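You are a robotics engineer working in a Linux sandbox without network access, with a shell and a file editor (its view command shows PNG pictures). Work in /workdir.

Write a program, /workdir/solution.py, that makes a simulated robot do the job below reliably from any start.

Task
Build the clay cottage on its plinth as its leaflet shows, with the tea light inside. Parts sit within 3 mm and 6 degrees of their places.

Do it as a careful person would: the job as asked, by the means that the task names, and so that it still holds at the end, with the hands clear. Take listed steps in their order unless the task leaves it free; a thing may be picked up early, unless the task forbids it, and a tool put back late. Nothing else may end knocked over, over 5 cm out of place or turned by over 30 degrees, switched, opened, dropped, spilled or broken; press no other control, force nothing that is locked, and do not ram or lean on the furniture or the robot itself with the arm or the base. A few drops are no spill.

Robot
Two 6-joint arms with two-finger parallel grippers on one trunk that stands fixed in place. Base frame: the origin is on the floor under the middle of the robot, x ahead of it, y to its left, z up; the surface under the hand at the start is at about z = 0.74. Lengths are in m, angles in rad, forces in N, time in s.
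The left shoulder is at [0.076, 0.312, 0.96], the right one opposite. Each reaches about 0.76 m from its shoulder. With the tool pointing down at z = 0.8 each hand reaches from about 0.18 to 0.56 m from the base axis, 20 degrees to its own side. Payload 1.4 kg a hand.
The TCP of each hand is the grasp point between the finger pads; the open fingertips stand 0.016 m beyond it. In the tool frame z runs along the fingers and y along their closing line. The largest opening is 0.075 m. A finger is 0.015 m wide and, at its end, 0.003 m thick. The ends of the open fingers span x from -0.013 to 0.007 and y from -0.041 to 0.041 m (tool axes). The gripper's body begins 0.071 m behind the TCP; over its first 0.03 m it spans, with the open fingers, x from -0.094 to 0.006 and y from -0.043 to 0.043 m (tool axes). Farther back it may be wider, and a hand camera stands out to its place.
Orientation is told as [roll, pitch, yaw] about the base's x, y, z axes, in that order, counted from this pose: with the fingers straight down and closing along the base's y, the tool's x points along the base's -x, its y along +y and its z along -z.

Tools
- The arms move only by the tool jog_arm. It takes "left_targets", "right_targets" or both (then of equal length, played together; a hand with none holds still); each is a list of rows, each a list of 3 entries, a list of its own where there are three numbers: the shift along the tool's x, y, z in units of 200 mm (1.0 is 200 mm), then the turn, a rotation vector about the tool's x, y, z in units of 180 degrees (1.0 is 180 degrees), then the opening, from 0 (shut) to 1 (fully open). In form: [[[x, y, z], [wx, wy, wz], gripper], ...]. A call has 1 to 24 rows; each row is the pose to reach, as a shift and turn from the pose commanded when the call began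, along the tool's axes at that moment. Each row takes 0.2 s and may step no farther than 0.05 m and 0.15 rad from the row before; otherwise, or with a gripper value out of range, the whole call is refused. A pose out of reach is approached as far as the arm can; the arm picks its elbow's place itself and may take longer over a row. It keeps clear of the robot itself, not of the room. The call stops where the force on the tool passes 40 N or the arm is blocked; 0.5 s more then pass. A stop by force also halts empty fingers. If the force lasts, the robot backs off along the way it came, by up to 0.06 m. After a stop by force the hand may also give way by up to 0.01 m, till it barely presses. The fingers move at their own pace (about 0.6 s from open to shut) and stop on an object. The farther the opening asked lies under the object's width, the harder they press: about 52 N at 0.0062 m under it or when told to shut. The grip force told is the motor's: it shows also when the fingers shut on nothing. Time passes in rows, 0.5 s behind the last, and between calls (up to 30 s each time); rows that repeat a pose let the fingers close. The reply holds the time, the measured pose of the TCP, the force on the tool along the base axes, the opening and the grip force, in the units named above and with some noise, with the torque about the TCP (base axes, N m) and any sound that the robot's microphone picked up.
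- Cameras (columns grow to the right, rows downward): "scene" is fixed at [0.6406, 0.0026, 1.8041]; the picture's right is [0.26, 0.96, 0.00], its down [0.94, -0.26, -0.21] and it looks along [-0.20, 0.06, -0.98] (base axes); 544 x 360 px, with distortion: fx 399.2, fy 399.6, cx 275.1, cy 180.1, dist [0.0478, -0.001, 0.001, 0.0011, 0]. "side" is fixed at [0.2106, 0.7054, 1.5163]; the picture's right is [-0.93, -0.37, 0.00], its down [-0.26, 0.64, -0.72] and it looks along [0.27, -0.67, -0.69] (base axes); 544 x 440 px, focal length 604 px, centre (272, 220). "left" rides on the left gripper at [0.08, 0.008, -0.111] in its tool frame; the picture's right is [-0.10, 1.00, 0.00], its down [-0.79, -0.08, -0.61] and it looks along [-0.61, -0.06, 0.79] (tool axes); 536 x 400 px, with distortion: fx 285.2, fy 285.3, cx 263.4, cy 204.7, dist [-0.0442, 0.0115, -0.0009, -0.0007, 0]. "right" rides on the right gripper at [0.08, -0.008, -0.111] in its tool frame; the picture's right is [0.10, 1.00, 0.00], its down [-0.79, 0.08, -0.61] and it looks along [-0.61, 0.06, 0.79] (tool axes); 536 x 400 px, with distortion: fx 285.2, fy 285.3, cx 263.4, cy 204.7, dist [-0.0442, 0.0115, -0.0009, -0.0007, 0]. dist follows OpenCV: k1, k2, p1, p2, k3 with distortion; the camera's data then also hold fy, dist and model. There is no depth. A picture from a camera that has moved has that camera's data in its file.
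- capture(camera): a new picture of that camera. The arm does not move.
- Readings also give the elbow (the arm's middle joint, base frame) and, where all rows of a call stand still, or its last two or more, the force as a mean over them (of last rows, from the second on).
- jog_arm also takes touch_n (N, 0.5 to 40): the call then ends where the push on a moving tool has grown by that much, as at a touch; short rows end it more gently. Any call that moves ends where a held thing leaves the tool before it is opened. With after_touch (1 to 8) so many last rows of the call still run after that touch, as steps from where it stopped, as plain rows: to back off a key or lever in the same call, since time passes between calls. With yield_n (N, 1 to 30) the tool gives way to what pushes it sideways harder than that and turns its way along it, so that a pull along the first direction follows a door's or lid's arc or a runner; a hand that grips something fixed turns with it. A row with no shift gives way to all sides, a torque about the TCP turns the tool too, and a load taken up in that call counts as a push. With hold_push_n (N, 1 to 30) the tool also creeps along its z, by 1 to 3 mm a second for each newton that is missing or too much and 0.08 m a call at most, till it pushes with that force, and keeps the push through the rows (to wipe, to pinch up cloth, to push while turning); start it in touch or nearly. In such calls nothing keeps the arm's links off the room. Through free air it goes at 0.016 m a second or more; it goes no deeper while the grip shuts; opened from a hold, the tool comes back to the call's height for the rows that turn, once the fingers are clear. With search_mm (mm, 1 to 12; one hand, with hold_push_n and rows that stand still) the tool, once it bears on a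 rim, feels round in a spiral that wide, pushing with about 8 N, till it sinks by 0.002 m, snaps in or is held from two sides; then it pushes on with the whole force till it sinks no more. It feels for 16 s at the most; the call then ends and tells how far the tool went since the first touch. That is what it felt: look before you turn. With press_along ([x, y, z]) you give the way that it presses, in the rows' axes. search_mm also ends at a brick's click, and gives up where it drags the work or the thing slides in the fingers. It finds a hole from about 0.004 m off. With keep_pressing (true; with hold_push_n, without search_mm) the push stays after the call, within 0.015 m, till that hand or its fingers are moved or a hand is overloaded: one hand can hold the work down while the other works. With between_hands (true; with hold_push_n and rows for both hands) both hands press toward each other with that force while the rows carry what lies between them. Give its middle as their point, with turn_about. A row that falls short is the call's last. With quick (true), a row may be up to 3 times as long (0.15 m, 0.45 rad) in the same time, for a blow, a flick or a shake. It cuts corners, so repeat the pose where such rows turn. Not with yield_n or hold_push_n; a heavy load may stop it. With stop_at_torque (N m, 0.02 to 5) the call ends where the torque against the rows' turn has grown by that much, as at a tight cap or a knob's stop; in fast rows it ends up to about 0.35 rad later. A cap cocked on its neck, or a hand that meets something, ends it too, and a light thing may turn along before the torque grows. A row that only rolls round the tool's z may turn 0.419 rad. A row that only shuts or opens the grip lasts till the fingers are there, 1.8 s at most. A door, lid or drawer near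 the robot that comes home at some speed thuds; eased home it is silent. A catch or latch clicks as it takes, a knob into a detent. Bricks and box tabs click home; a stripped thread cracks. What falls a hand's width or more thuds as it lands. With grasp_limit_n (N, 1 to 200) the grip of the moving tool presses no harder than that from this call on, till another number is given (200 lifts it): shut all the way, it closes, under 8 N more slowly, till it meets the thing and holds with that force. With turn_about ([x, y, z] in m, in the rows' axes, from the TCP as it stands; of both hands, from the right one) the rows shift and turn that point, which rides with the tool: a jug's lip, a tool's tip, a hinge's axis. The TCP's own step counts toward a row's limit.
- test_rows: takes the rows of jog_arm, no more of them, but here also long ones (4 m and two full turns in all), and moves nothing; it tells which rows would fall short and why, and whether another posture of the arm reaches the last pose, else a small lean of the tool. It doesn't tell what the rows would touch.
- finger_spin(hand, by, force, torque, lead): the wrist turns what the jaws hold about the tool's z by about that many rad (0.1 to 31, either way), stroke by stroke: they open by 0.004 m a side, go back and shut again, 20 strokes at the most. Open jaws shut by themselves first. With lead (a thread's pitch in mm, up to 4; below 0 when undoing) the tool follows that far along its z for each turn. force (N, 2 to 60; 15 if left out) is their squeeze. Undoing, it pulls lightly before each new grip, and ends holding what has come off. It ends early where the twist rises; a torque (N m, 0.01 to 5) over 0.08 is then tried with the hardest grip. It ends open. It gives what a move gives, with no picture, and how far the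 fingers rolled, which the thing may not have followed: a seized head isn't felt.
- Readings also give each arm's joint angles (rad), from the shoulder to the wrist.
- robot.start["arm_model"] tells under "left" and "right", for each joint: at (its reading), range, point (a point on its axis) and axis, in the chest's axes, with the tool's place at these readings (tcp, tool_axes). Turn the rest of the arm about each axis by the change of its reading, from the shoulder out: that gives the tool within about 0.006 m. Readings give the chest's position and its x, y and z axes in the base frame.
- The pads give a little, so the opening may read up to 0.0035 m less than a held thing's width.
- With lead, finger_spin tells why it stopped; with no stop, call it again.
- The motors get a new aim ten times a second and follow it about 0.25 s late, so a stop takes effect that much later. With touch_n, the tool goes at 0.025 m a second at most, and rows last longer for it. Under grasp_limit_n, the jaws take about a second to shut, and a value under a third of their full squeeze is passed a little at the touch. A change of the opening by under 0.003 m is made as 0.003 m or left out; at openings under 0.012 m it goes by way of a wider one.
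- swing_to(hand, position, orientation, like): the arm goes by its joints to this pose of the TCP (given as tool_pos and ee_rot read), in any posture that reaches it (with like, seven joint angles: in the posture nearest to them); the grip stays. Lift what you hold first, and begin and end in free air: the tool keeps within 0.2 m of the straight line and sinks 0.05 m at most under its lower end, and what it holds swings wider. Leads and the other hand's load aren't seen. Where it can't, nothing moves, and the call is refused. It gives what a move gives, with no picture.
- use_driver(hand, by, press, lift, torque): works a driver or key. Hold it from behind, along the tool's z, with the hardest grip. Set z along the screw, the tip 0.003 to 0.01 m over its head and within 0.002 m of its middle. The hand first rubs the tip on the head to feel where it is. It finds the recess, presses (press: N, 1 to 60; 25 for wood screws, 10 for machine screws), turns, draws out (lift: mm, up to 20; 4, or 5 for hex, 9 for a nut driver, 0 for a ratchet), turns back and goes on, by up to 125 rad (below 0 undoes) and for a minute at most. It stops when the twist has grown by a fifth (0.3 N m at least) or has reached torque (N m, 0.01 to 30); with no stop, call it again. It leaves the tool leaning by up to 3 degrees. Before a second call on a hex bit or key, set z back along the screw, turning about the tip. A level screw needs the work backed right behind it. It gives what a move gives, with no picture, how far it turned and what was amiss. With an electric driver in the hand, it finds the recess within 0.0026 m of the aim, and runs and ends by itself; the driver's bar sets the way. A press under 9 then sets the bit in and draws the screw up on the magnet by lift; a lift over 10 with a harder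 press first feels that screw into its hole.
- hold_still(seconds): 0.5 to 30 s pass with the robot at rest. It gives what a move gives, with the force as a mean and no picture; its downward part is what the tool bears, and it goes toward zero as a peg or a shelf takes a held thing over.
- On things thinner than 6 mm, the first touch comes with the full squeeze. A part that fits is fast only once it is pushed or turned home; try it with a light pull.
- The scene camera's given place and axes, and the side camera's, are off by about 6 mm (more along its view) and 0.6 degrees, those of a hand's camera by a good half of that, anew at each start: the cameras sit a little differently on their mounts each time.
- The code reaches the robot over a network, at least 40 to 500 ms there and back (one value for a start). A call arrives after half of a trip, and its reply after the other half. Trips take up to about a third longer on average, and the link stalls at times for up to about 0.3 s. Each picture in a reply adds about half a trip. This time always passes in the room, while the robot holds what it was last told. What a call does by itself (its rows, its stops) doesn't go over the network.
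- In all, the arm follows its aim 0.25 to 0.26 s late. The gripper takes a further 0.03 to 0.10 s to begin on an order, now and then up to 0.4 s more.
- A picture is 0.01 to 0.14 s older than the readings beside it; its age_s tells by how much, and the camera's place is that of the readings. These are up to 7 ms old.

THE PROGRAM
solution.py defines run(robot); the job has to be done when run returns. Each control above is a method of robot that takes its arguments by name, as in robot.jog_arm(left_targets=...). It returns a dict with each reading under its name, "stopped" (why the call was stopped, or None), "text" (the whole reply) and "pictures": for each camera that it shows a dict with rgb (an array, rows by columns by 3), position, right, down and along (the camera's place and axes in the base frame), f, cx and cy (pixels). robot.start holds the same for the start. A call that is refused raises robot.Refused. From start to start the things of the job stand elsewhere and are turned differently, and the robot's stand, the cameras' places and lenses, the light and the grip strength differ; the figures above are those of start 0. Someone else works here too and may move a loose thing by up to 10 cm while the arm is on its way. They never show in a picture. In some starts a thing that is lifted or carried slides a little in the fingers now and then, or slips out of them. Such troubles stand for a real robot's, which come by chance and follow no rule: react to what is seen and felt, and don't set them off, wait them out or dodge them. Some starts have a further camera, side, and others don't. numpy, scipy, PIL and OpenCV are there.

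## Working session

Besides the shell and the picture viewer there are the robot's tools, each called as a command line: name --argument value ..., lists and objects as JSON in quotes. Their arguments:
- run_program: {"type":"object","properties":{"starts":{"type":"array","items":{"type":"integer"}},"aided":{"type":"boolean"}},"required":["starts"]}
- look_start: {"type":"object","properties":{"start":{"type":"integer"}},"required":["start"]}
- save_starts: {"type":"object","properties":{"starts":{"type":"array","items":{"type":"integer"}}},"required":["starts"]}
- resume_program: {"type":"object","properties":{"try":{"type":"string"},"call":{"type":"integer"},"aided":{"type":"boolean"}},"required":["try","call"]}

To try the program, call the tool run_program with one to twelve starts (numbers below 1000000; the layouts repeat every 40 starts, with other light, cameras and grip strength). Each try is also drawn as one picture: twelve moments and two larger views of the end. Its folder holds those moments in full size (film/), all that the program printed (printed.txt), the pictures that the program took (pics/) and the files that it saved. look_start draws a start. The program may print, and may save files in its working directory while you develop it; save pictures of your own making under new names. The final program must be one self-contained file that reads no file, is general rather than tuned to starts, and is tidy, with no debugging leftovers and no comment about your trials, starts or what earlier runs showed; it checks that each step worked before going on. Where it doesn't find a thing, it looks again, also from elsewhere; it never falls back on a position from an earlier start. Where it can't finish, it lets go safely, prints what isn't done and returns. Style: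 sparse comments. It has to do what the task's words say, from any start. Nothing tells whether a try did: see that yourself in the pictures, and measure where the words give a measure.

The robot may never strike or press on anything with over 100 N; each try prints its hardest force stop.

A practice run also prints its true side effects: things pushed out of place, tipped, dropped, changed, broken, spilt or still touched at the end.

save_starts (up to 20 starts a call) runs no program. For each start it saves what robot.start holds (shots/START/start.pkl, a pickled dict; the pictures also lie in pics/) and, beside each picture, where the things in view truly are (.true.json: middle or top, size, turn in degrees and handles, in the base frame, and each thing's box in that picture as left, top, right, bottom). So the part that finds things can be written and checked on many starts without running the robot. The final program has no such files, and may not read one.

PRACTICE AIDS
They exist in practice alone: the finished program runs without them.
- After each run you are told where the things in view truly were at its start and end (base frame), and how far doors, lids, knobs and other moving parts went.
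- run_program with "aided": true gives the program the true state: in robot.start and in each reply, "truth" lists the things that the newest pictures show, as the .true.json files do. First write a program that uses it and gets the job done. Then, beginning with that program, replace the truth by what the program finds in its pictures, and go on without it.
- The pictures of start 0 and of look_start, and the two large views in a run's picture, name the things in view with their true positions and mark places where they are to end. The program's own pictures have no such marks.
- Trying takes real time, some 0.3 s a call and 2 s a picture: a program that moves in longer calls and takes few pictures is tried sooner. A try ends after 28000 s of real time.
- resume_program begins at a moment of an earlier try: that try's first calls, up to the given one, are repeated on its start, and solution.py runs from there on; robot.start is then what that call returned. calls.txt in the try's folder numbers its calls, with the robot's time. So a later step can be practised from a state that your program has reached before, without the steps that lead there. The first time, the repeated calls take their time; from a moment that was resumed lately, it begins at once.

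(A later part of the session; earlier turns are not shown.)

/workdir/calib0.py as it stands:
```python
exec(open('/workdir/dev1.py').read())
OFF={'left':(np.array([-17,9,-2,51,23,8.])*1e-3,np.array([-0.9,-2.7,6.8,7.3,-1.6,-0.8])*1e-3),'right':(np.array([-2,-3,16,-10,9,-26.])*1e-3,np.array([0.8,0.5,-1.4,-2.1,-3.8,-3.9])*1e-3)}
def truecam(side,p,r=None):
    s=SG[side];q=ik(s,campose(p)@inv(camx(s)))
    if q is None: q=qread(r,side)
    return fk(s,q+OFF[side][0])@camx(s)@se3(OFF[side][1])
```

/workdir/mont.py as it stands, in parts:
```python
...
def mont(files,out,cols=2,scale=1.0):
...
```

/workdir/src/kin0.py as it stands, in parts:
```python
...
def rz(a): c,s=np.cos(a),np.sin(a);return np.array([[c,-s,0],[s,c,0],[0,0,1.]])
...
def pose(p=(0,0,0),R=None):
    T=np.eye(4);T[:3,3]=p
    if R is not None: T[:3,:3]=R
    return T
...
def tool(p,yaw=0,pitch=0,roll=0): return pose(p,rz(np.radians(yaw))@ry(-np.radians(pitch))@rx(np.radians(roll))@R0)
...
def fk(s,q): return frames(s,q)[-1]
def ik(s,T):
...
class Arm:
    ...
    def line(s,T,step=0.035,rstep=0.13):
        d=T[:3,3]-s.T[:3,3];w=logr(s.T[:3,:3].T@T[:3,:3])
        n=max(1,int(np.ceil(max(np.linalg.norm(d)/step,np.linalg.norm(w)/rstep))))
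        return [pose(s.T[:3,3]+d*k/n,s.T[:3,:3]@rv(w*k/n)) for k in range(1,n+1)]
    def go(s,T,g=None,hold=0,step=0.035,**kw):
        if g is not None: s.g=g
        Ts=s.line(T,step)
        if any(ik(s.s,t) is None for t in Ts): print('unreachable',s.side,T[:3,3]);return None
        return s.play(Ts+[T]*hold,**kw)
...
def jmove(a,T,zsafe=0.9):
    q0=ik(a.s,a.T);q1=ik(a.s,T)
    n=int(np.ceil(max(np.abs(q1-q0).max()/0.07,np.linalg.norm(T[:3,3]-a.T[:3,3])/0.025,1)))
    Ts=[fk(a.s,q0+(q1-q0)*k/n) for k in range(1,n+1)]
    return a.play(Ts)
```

View /workdir/v/a.png

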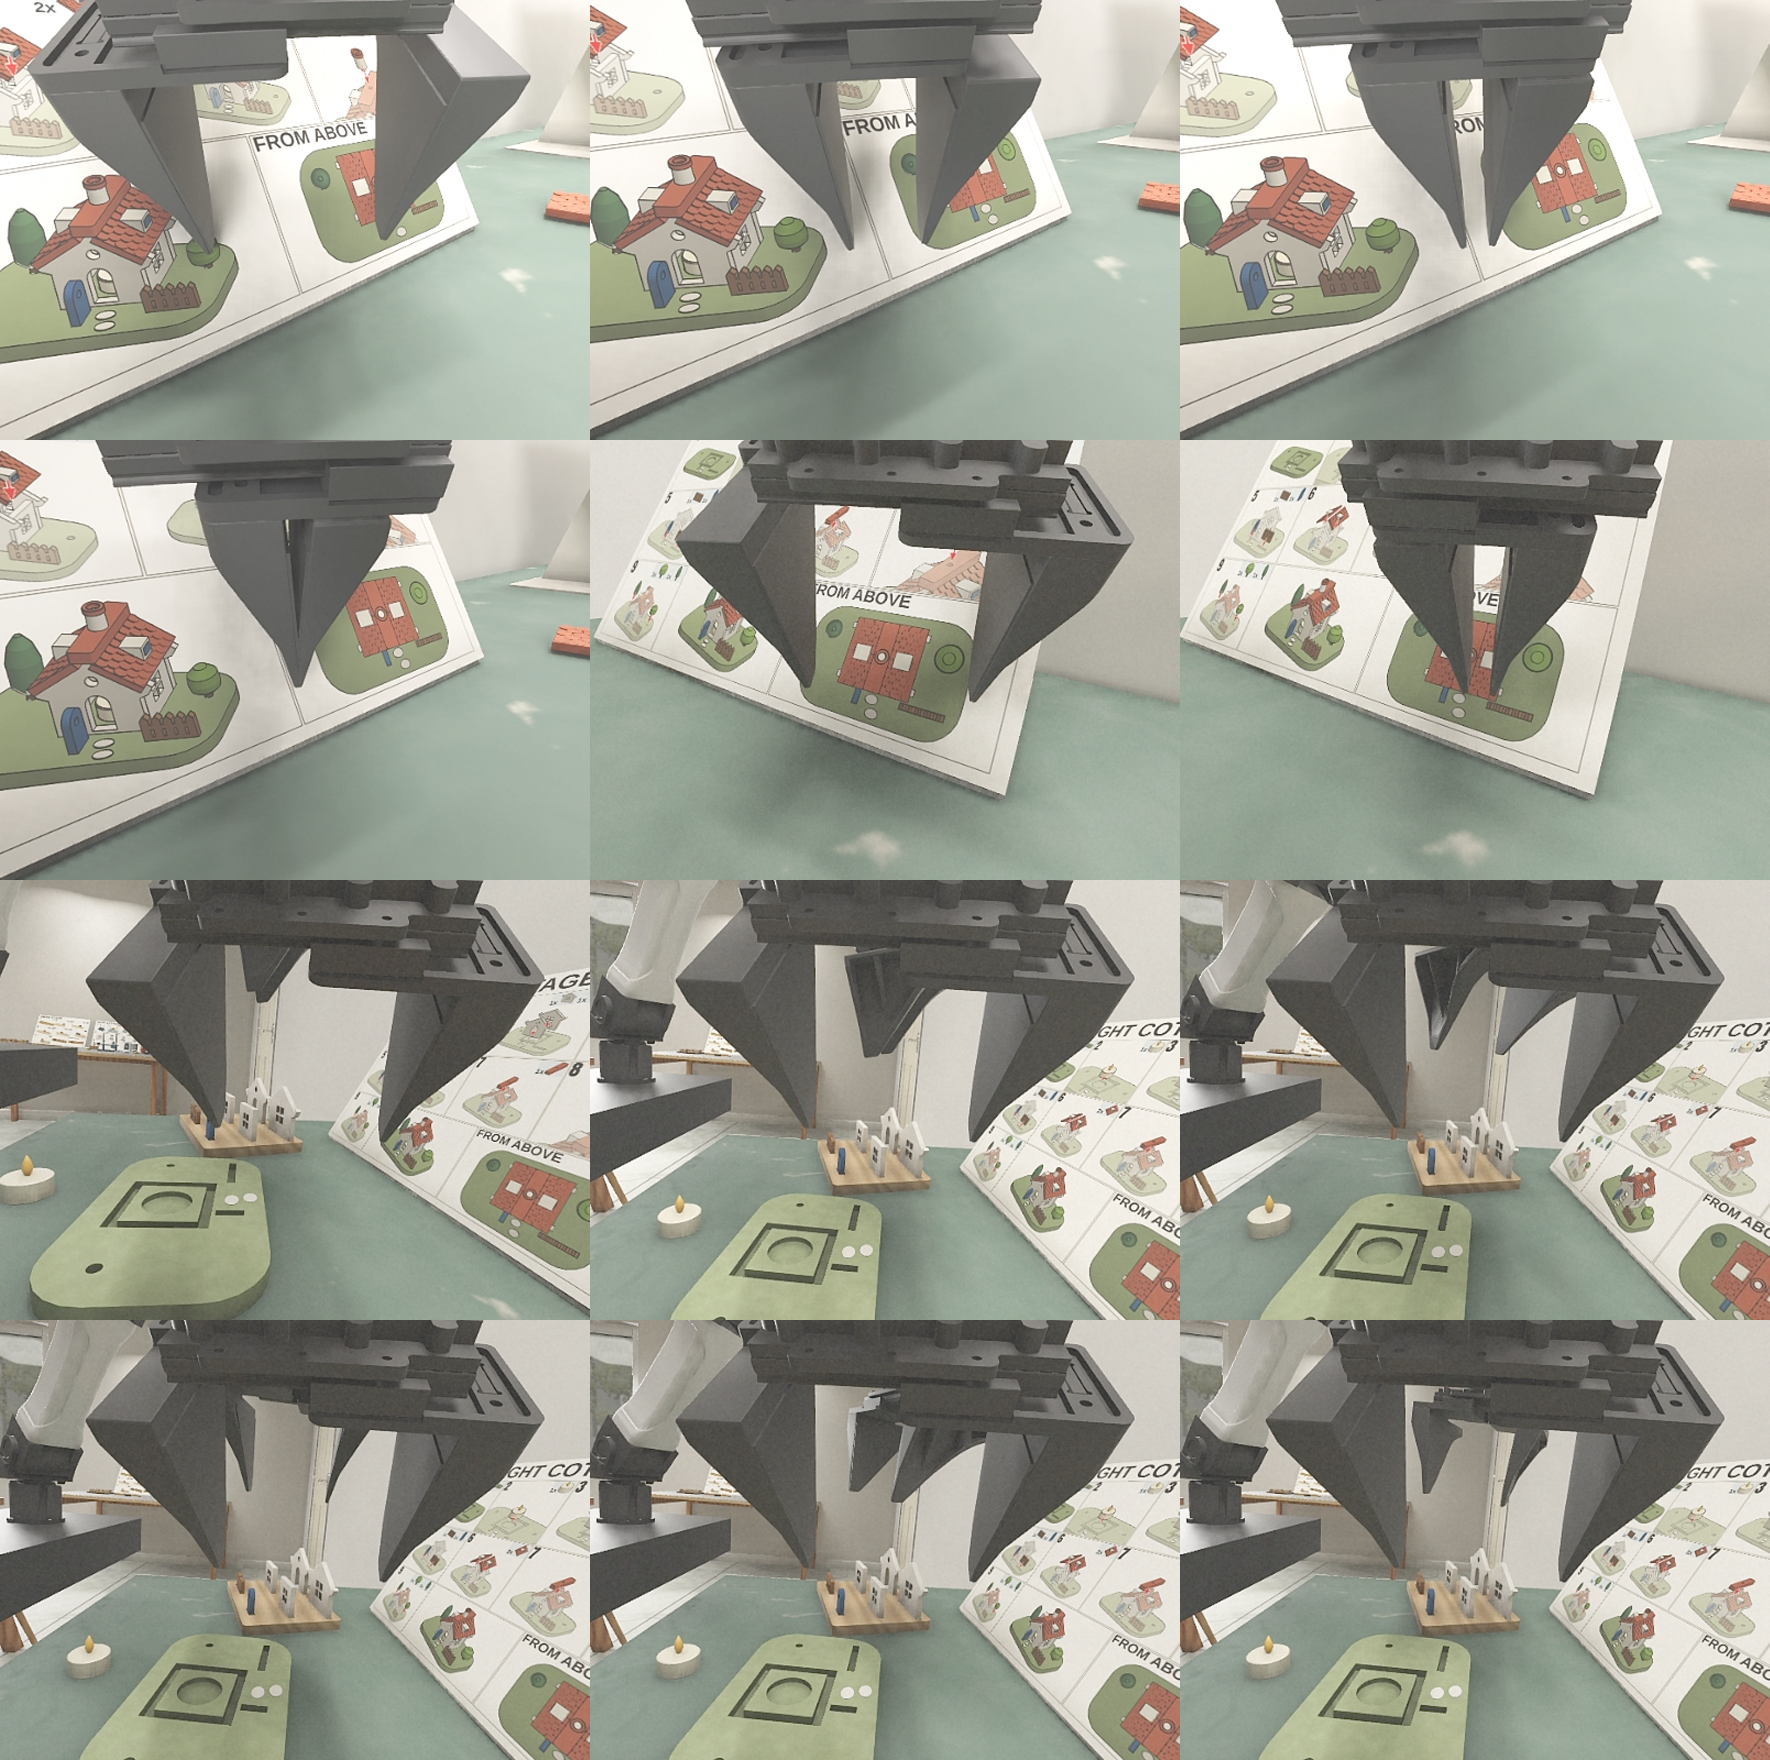

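```bash
cd /workdir; cat > exp/e5.py <<'E'
OFF={'left':np.array([-17,9,-2,51,23,8.])*1e-3,'right':np.array([-2,-3,16,-10,9,-26.])*1e-3}
def run(robot):
    A=Arm(robot,'right');L=Arm(robot,'left')
    log=[]
    def cap(a,tag,b=None):
        r=robot.capture(camera=a.side);log.append((tag,a.side,a.T.copy(),{k:v for k,v in (b or a).last.items() if k not in('pictures','truth')},r['pictures'][a.side]))
    def cal(a,T): return fk(a.s,ik(a.s,T)-OFF[a.side])
    def show(a):
        r=a.last;print(r['t'],r[a.side+'_tool_pos'],r[a.side+'_ft_force'],r[a.side+'_grip_width'],r[a.side+'_grip_force'],r['stopped'],[k for k in r['text'].split('\n') if not k.startswith(('left_','right_','chest','t:','left joints','right joints'))])
    jmove(A,tool([0.3,-0.42,0.97],0,10))
    for a in (L,A):
        jmove(a,tool([0.45,0.45*a.s,1.15],20*a.s,85))
        for g in (1,0.8,0.6,0.4,0.25,0.12,0):
            a.go(a.T,g,hold=2);cap(a,'grip')
        a.go(a.T,1,hold=2)
        jmove(a,tool([0.3,0.42*a.s,0.97],0,10))
    jmove(L,tool([0.42,0.12,0.95],-15,5))
    jmove(A,tool([0.42,-0.04,0.93],85,40));show(A)
    for y in (-120,-90,-45,0,45,85):
        jmove(L,tool([0.42,0.085,0.85],y,0));cap(A,'other',L);show(L)
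    L.go(L.T,0.1,hold=2)
    for y in (85,0,-90):
        jmove(L,tool([0.42,0.085,0.85],y,0));cap(A,'other',L);show(L)
    jmove(A,tool([0.3,-0.42,0.97],0,10))
    P=pose((0.367,0.064,0.754),rz(np.radians(83)))
    c=(P@[0,0.012,0,1])[:3]+[0.004,0,0]
    jmove(L,cal(L,tool(c+[0,0,0.08],-7,0)));L.go(L.T,0.065/0.075,hold=1)
    L.go(cal(L,tool(c+[0,0,0.022],-7,0)));cap(L,'pl');show(L)
    L.go(cal(L,tool(c+[0,0,0.006],-7,0)),step=0.005);show(L);cap(L,'pl')
    L.go(L.T,0,hold=3);show(L)
    for k in range(1,9):
        L.go(cal(L,tool(c+[0.014*k,-0.005*k,0.008],-7-8*k,0)),step=0.005);show(L)
    cap(L,'pl')
    L.go(L.T,0.065/0.075,hold=3);show(L)
    L.go(cal(L,tool(c+[0.1,-0.04,0.15],-7-64,0)));show(L)
    jmove(L,tool([0.3,0.30,0.95],0,0))
    pickle.dump(log,open('log.pkl','wb'))
E
cat src/kin0.py exp/e5.py > solution.py
```

```text
(no output)
```

run_program --starts '[38]'

```text
start 38: the program crashed; ended at 114 s after 74 calls; force stops 0; side effects: none; picture: runs/008_start38/film.png
truly, at the start (base frame, m): cottage plinth middle [0.367, 0.064, 0.747], turned 83.0 degrees; doorway gable middle [0.474, 0.376, 0.789], turned -77.0 degrees; window gable middle [0.498, 0.274, 0.789], turned -77.0 degrees; side wall middle [0.421, 0.363, 0.773], turned -77.0 degrees; side wall middle [0.444, 0.262, 0.773], turned -77.0 degrees; clay door middle [0.391, 0.249, 0.768], turned -77.0 degrees; clay fence middle [0.367, 0.35, 0.763], turned -77.0 degrees; roof half middle [0.559, -0.204, 0.752], turned 107.0 degrees; roof half middle [0.442, -0.173, 0.752], turned 177.0 degrees; roof ridge middle [0.309, -0.119, 0.756], turned -89.0 degrees; chimney middle [0.309, -0.166, 0.763], turned -89.0 degrees; poplar tree middle [0.31, -0.211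, 0.78], turned -89.0 degrees; round tree middle [0.31, -0.256, 0.766], turned -89.0 degrees; battery tea light middle [0.234, 0.114, 0.758], turned 120.0 degrees; peg board middle [0.31, -0.186, 0.747], turned -89.0 degrees; slotted board middle [0.433, 0.312, 0.747], turned -77.0 degrees
truly, at the end (base frame, m): cottage plinth middle [0.367, 0.064, 0.747], turned 83.0 degrees; doorway gable middle [0.474, 0.376, 0.789], turned -77.0 degrees; window gable middle [0.498, 0.274, 0.789], turned -77.0 degrees; side wall middle [0.421, 0.363, 0.773], turned -77.0 degrees; side wall middle [0.444, 0.262, 0.773], turned -77.0 degrees; clay door middle [0.391, 0.249, 0.768], turned -77.0 degrees; clay fence middle [0.367, 0.35, 0.763], turned -77.0 degrees; roof half middle [0.559, -0.204, 0.752], turned 107.0 degrees; roof half middle [0.442, -0.173, 0.752], turned 177.0 degrees; roof ridge middle [0.309, -0.119, 0.756], turned -89.0 degrees; chimney middle [0.309, -0.166, 0.763], turned -89.0 degrees; poplar tree middle [0.31, -0.211, 0.78], turned -89.0 degrees; round tree middle [0.31, -0.256, 0.766], turned -89.0 degrees; battery tea light middle [0.234, 0.114, 0.758], turned 120.0 degrees; leaflet middle [0.696, 0.105, 0.873], turned -87.0 degrees; clock movement middle [0.292, -0.461, 0.774], turned -98.0 degrees
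55.8 [0.4184, -0.0411, 0.9301] [-3.4, -0.6, 0.9] 0.075 0.1 None []
60.0 [0.4203, 0.1073, 0.8826] [0.5, 0.0, -0.5] 0.0743 0.0 None ['left hand out of reach, approached as far as the arm can: row 18 (row 18: the arm would meet the other arm; short by 0.008 m and 0.122 rad)']
62.4 [0.4204, 0.1052, 0.8833] [-3.5, 1.7, -1.6] 0.0743 0.0 None []
65.5 [0.4205, 0.1045, 0.8839] [0.7, -0.1, 0.2] 0.0743 0.0 None []
68.6 [0.4195, 0.1048, 0.8799] [3.9, -1.4, -0.6] 0.0743 0.1 None []
71.7 [0.4192, 0.105, 0.8796] [-2.3, 0.3, -1.4] 0.0743 0.1 None []
73.5 [0.421, 0.1049, 0.8807] [1.3, 0.1, 0.2] 0.0743 0.1 None ['left hand out of reach, approached as far as the arm can: row 5 (row 5: joint 6 at its end (1 is at the shoulder); short by 0.001 m and 0.07 rad)']
76.4 [0.4208, 0.105, 0.8807] [-0.4, 0.2, -1.2] 0.0066 0.1 None []
81.6 [0.4223, 0.1056, 0.8833] [3.3, -1.6, 0.2] 0.0066 0.1 None []
86.7 [0.4214, 0.1054, 0.88] [-1.5, 1.4, -0.7] 0.0066 0.1 None []
98.2 [0.3747, 0.0578, 0.8118] [0.5, 0.5, 0.8] 0.0655 0.1 None []
100.0 [0.3751, 0.058, 0.796] [-1.0, 0.5, 0.6] 0.0655 0.0 None []
102.1 [0.3746, 0.0584, 0.7947] [0.5, 1.0, 0.6] 0.0 42.6 None []
103.5 [0.3885, 0.0552, 0.7968] [-1.1, 1.9, 0.9] 0.0 42.3 None []
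104.7 [0.4039, 0.0542, 0.7979] [-3.3, 1.5, -0.6] 0.0 42.0 None []
106.0 [0.4182, 0.0503, 0.798] [-2.4, 1.6, -0.4] 0.0 42.3 None []
107.2 [0.4328, 0.0476, 0.7984] [-1.8, 0.7, 0.2] 0.0 42.4 None []
108.4 [0.447, 0.0446, 0.799] [-5.0, 2.5, 1.1] 0.0 42.1 None []
109.9 [0.4617, 0.0412, 0.799] [-4.6, 3.2, 0.3] 0.0 43.0 None []
111.1 [0.4761, 0.0381, 0.7995] [-3.2, 1.9, -0.3] 0.0 42.1 None []
112.3 [0.4888, 0.0366, 0.7983] [-3.7, 2.2, -0.2] 0.0 42.8 None []
114.4 [0.4908, 0.0359, 0.8001] [-0.9, 0.6, -0.3] 0.0652 0.1 None []
Traceback (most recent call last):
  File "solution.py", line 125, in run
    L.go(cal(L,tool(c+[0.1,-0.04,0.15],-7-64,0)));show(L)
         ~~~^^^^^^^^^^^^^^^^^^^^^^^^^^^^^^^^^^^^
  File "solution.py", line 97, in cal
    def cal(a,T): return fk(a.s,ik(a.s,T)-OFF[a.side])
                                ~~~~~~~~~^~~~~~~~~~~~
TypeError: unsupported operand type(s) for -: 'NoneType' and 'float'
```

```bash
cd /workdir; python3 - <<'E'
exec(open('/workdir/dev1.py').read())
log=pickle.load(open('runs/008_start38/log.pkl','rb'))
g=lambda im:(255*(im/255.)**0.6).astype(np.uint8)
f=lambda i:g(log[i][4]['rgb'][::-1,::-1,::-1])
mont([f(i)[80:330,140:400] for i in range(14,23)]+[f(i)[80:330,140:400] for i in range(23,26)],'v/a.png',4,1.7)
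E
```

```text
Traceback (most recent call last):
  File "<stdin>", line 2, in <module>
FileNotFoundError: [Errno 2] No such file or directory: 'runs/008_start38/log.pkl'
```

View /workdir/v/a.png

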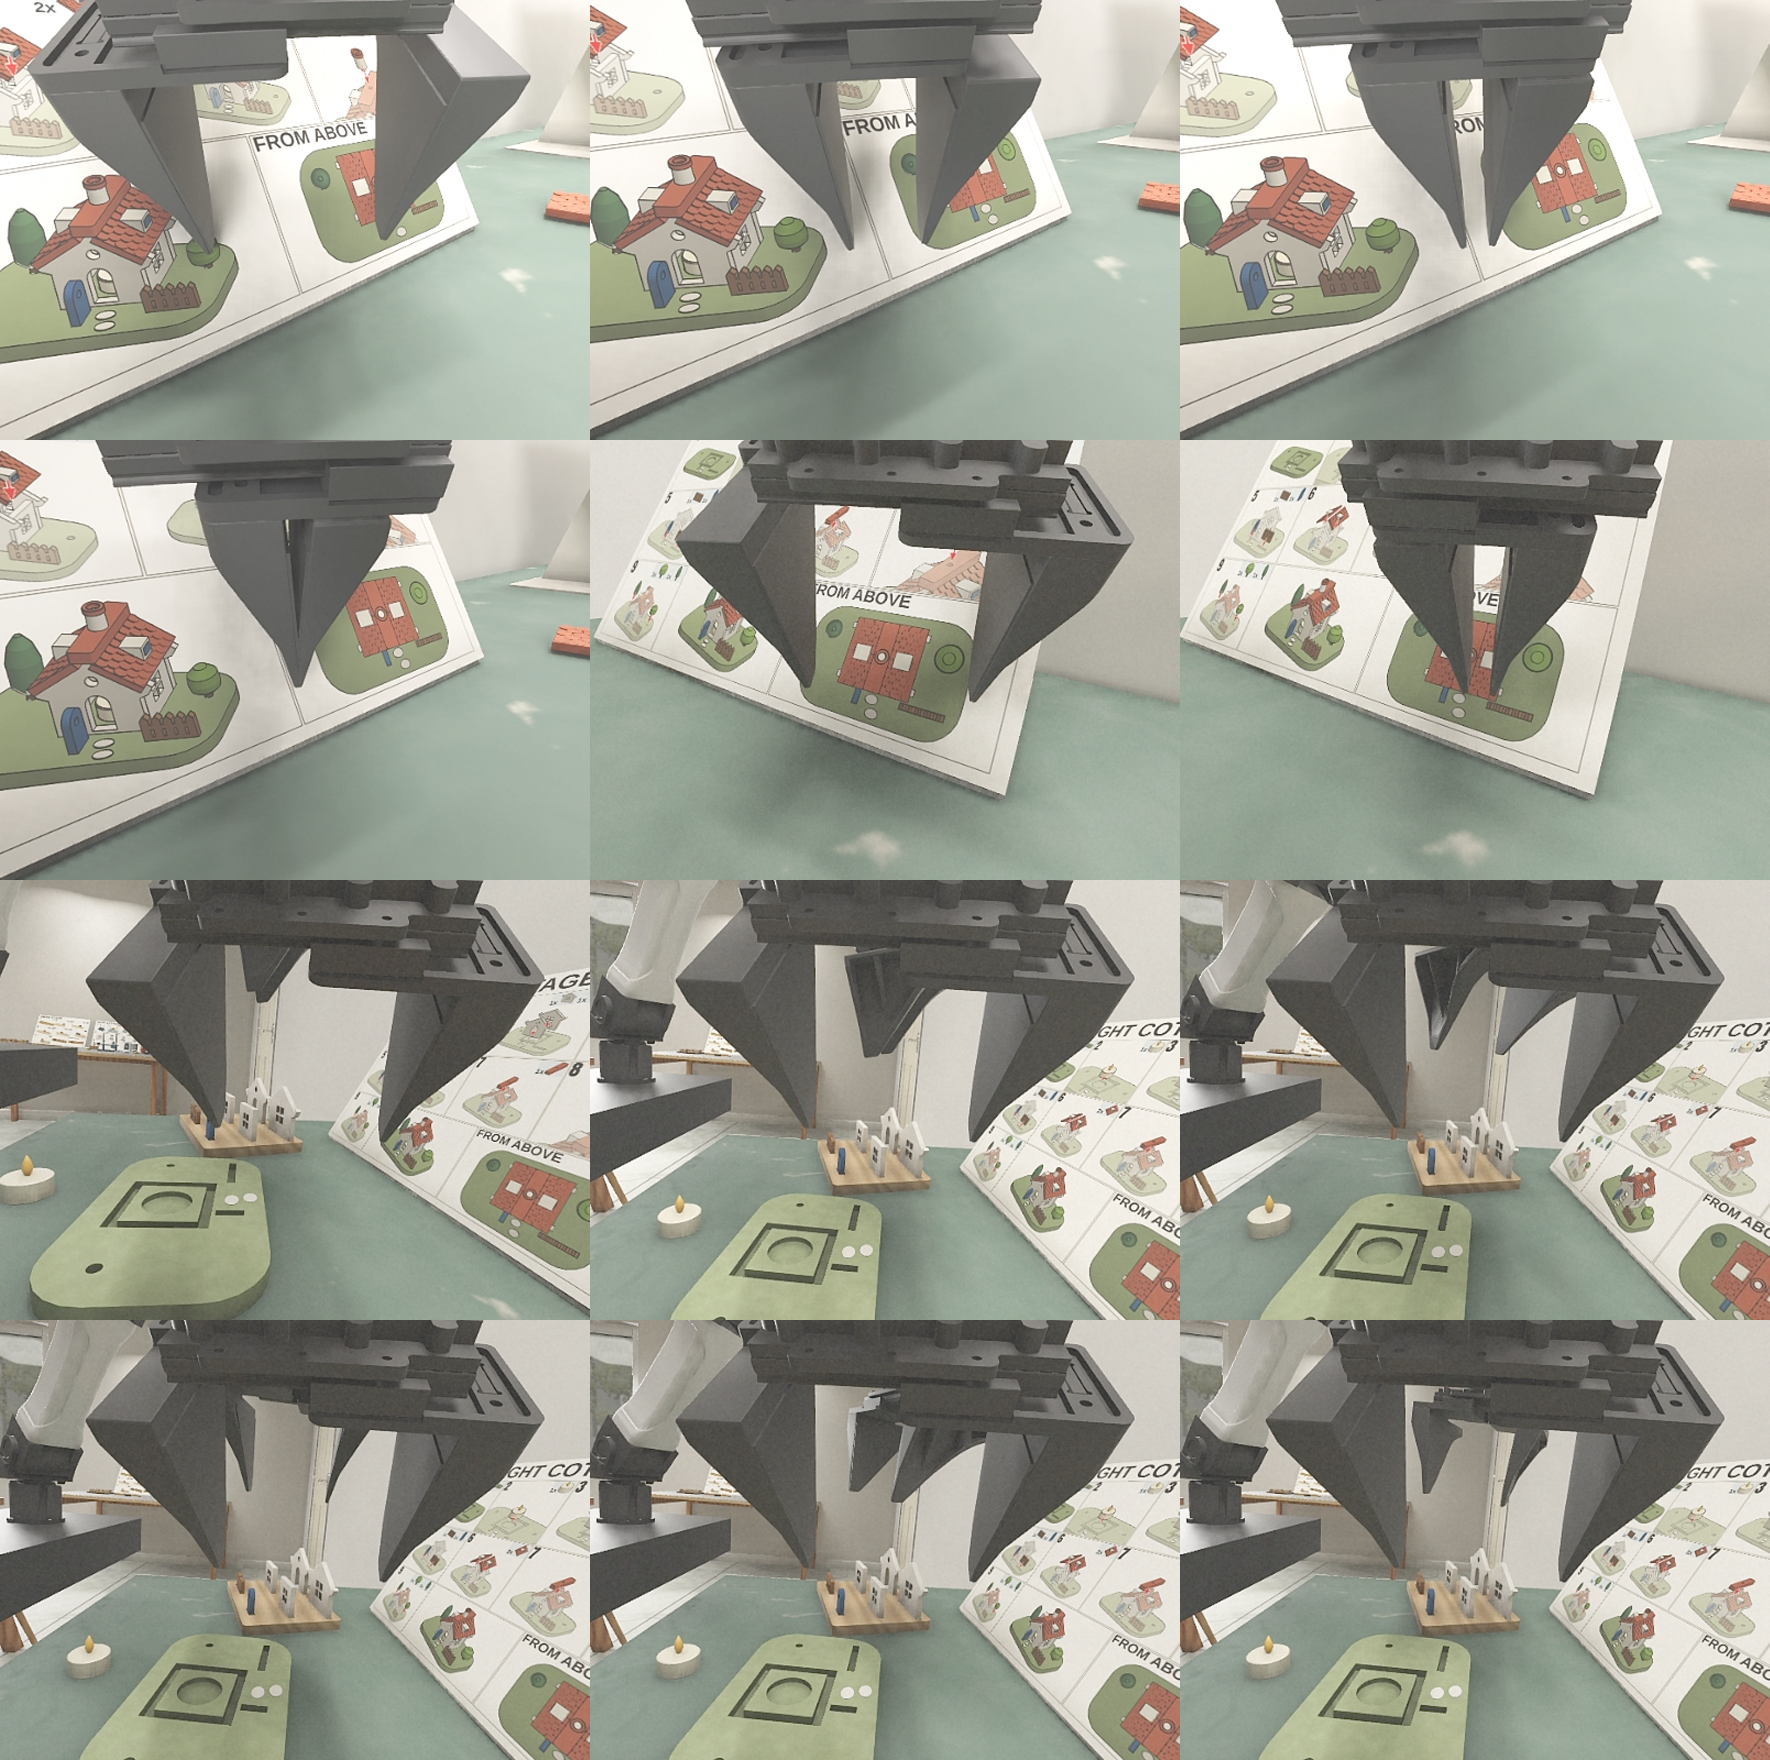

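```bash
cd /workdir; cat >> dev1.py <<'E'
import json,glob
def loadpic(f):
    p=json.load(open(f[:-4]+'.json'));p['rgb']=cv2.imread(f)[...,::-1].copy();return p
def runpics(d): return [(f.split('_')[-1][:-4],loadpic(f)) for f in sorted(glob.glob(d+'/pics/*.png'))[4:]]
E
python3 - <<'E'
exec(open('/workdir/dev1.py').read())
log=runpics('runs/008_start38');print(len(log))
g=lambda im:(255*(im/255.)**0.6).astype(np.uint8)
f=lambda i:g(log[i][1]['rgb'][::-1,::-1,::-1])
mont([f(i)[80:280,160:380] for i in range(14,22)],'v/a.png',4,2)
E
```

```text
26
```

View /workdir/v/a.png

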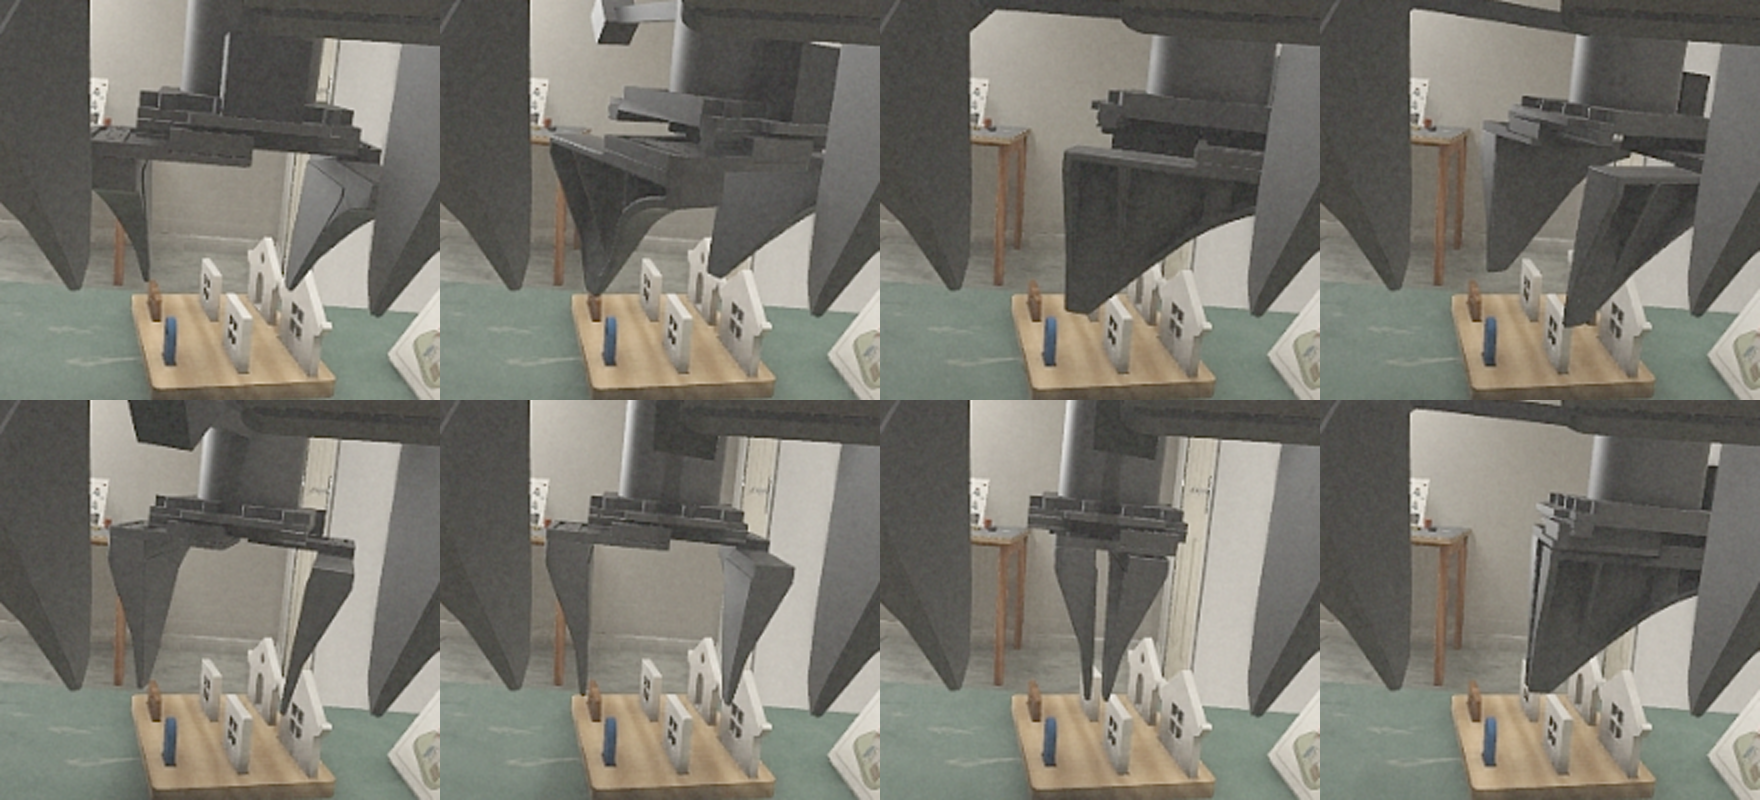

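```bash
cd /workdir; python3 - <<'E'
exec(open('/workdir/calib0.py').read())
log=runpics('runs/008_start38')
def pg(im,sc):
    im=(255*(im/255.)**0.5).astype(np.uint8)[...,::-1]
    im=cv2.resize(im,None,fx=sc,fy=sc,interpolation=cv2.INTER_CUBIC);o=im.copy()
    for x in range(0,536,20): cv2.line(o,(int((x+.5)*sc),0),(int((x+.5)*sc),9999),(0,255,255),1);cv2.putText(im,str(x),(int(x*sc)+3,int(150*sc)),0,0.45,(0,0,255),1)
    for y in range(0,400,20): cv2.line(o,(0,int((y+.5)*sc)),(9999,int((y+.5)*sc)),(0,255,255),1);cv2.putText(im,str(y),(2,int(y*sc)-2),0,0.45,(0,0,255),1)
    return cv2.addWeighted(im,.8,o,.2,0)[int(140*sc):]
a=pg(log[7][1]['rgb'],3);b=pg(log[11][1]['rgb'],3)
cv2.imwrite('v/a.png',np.vstack([a,b]))
p=log[16][1];C=truecam('right',p)
T=tool([0.4204,0.1045,0.8839],-45,0)
import re
print([l for l in open('runs/008_start38/calls.txt')][30:34])
E
```

```text
['31 40.9 s capture\n', '32 42.2 s jog_arm\n', '33 42.3 s capture\n', '34 44.0 s jog_arm\n']
```

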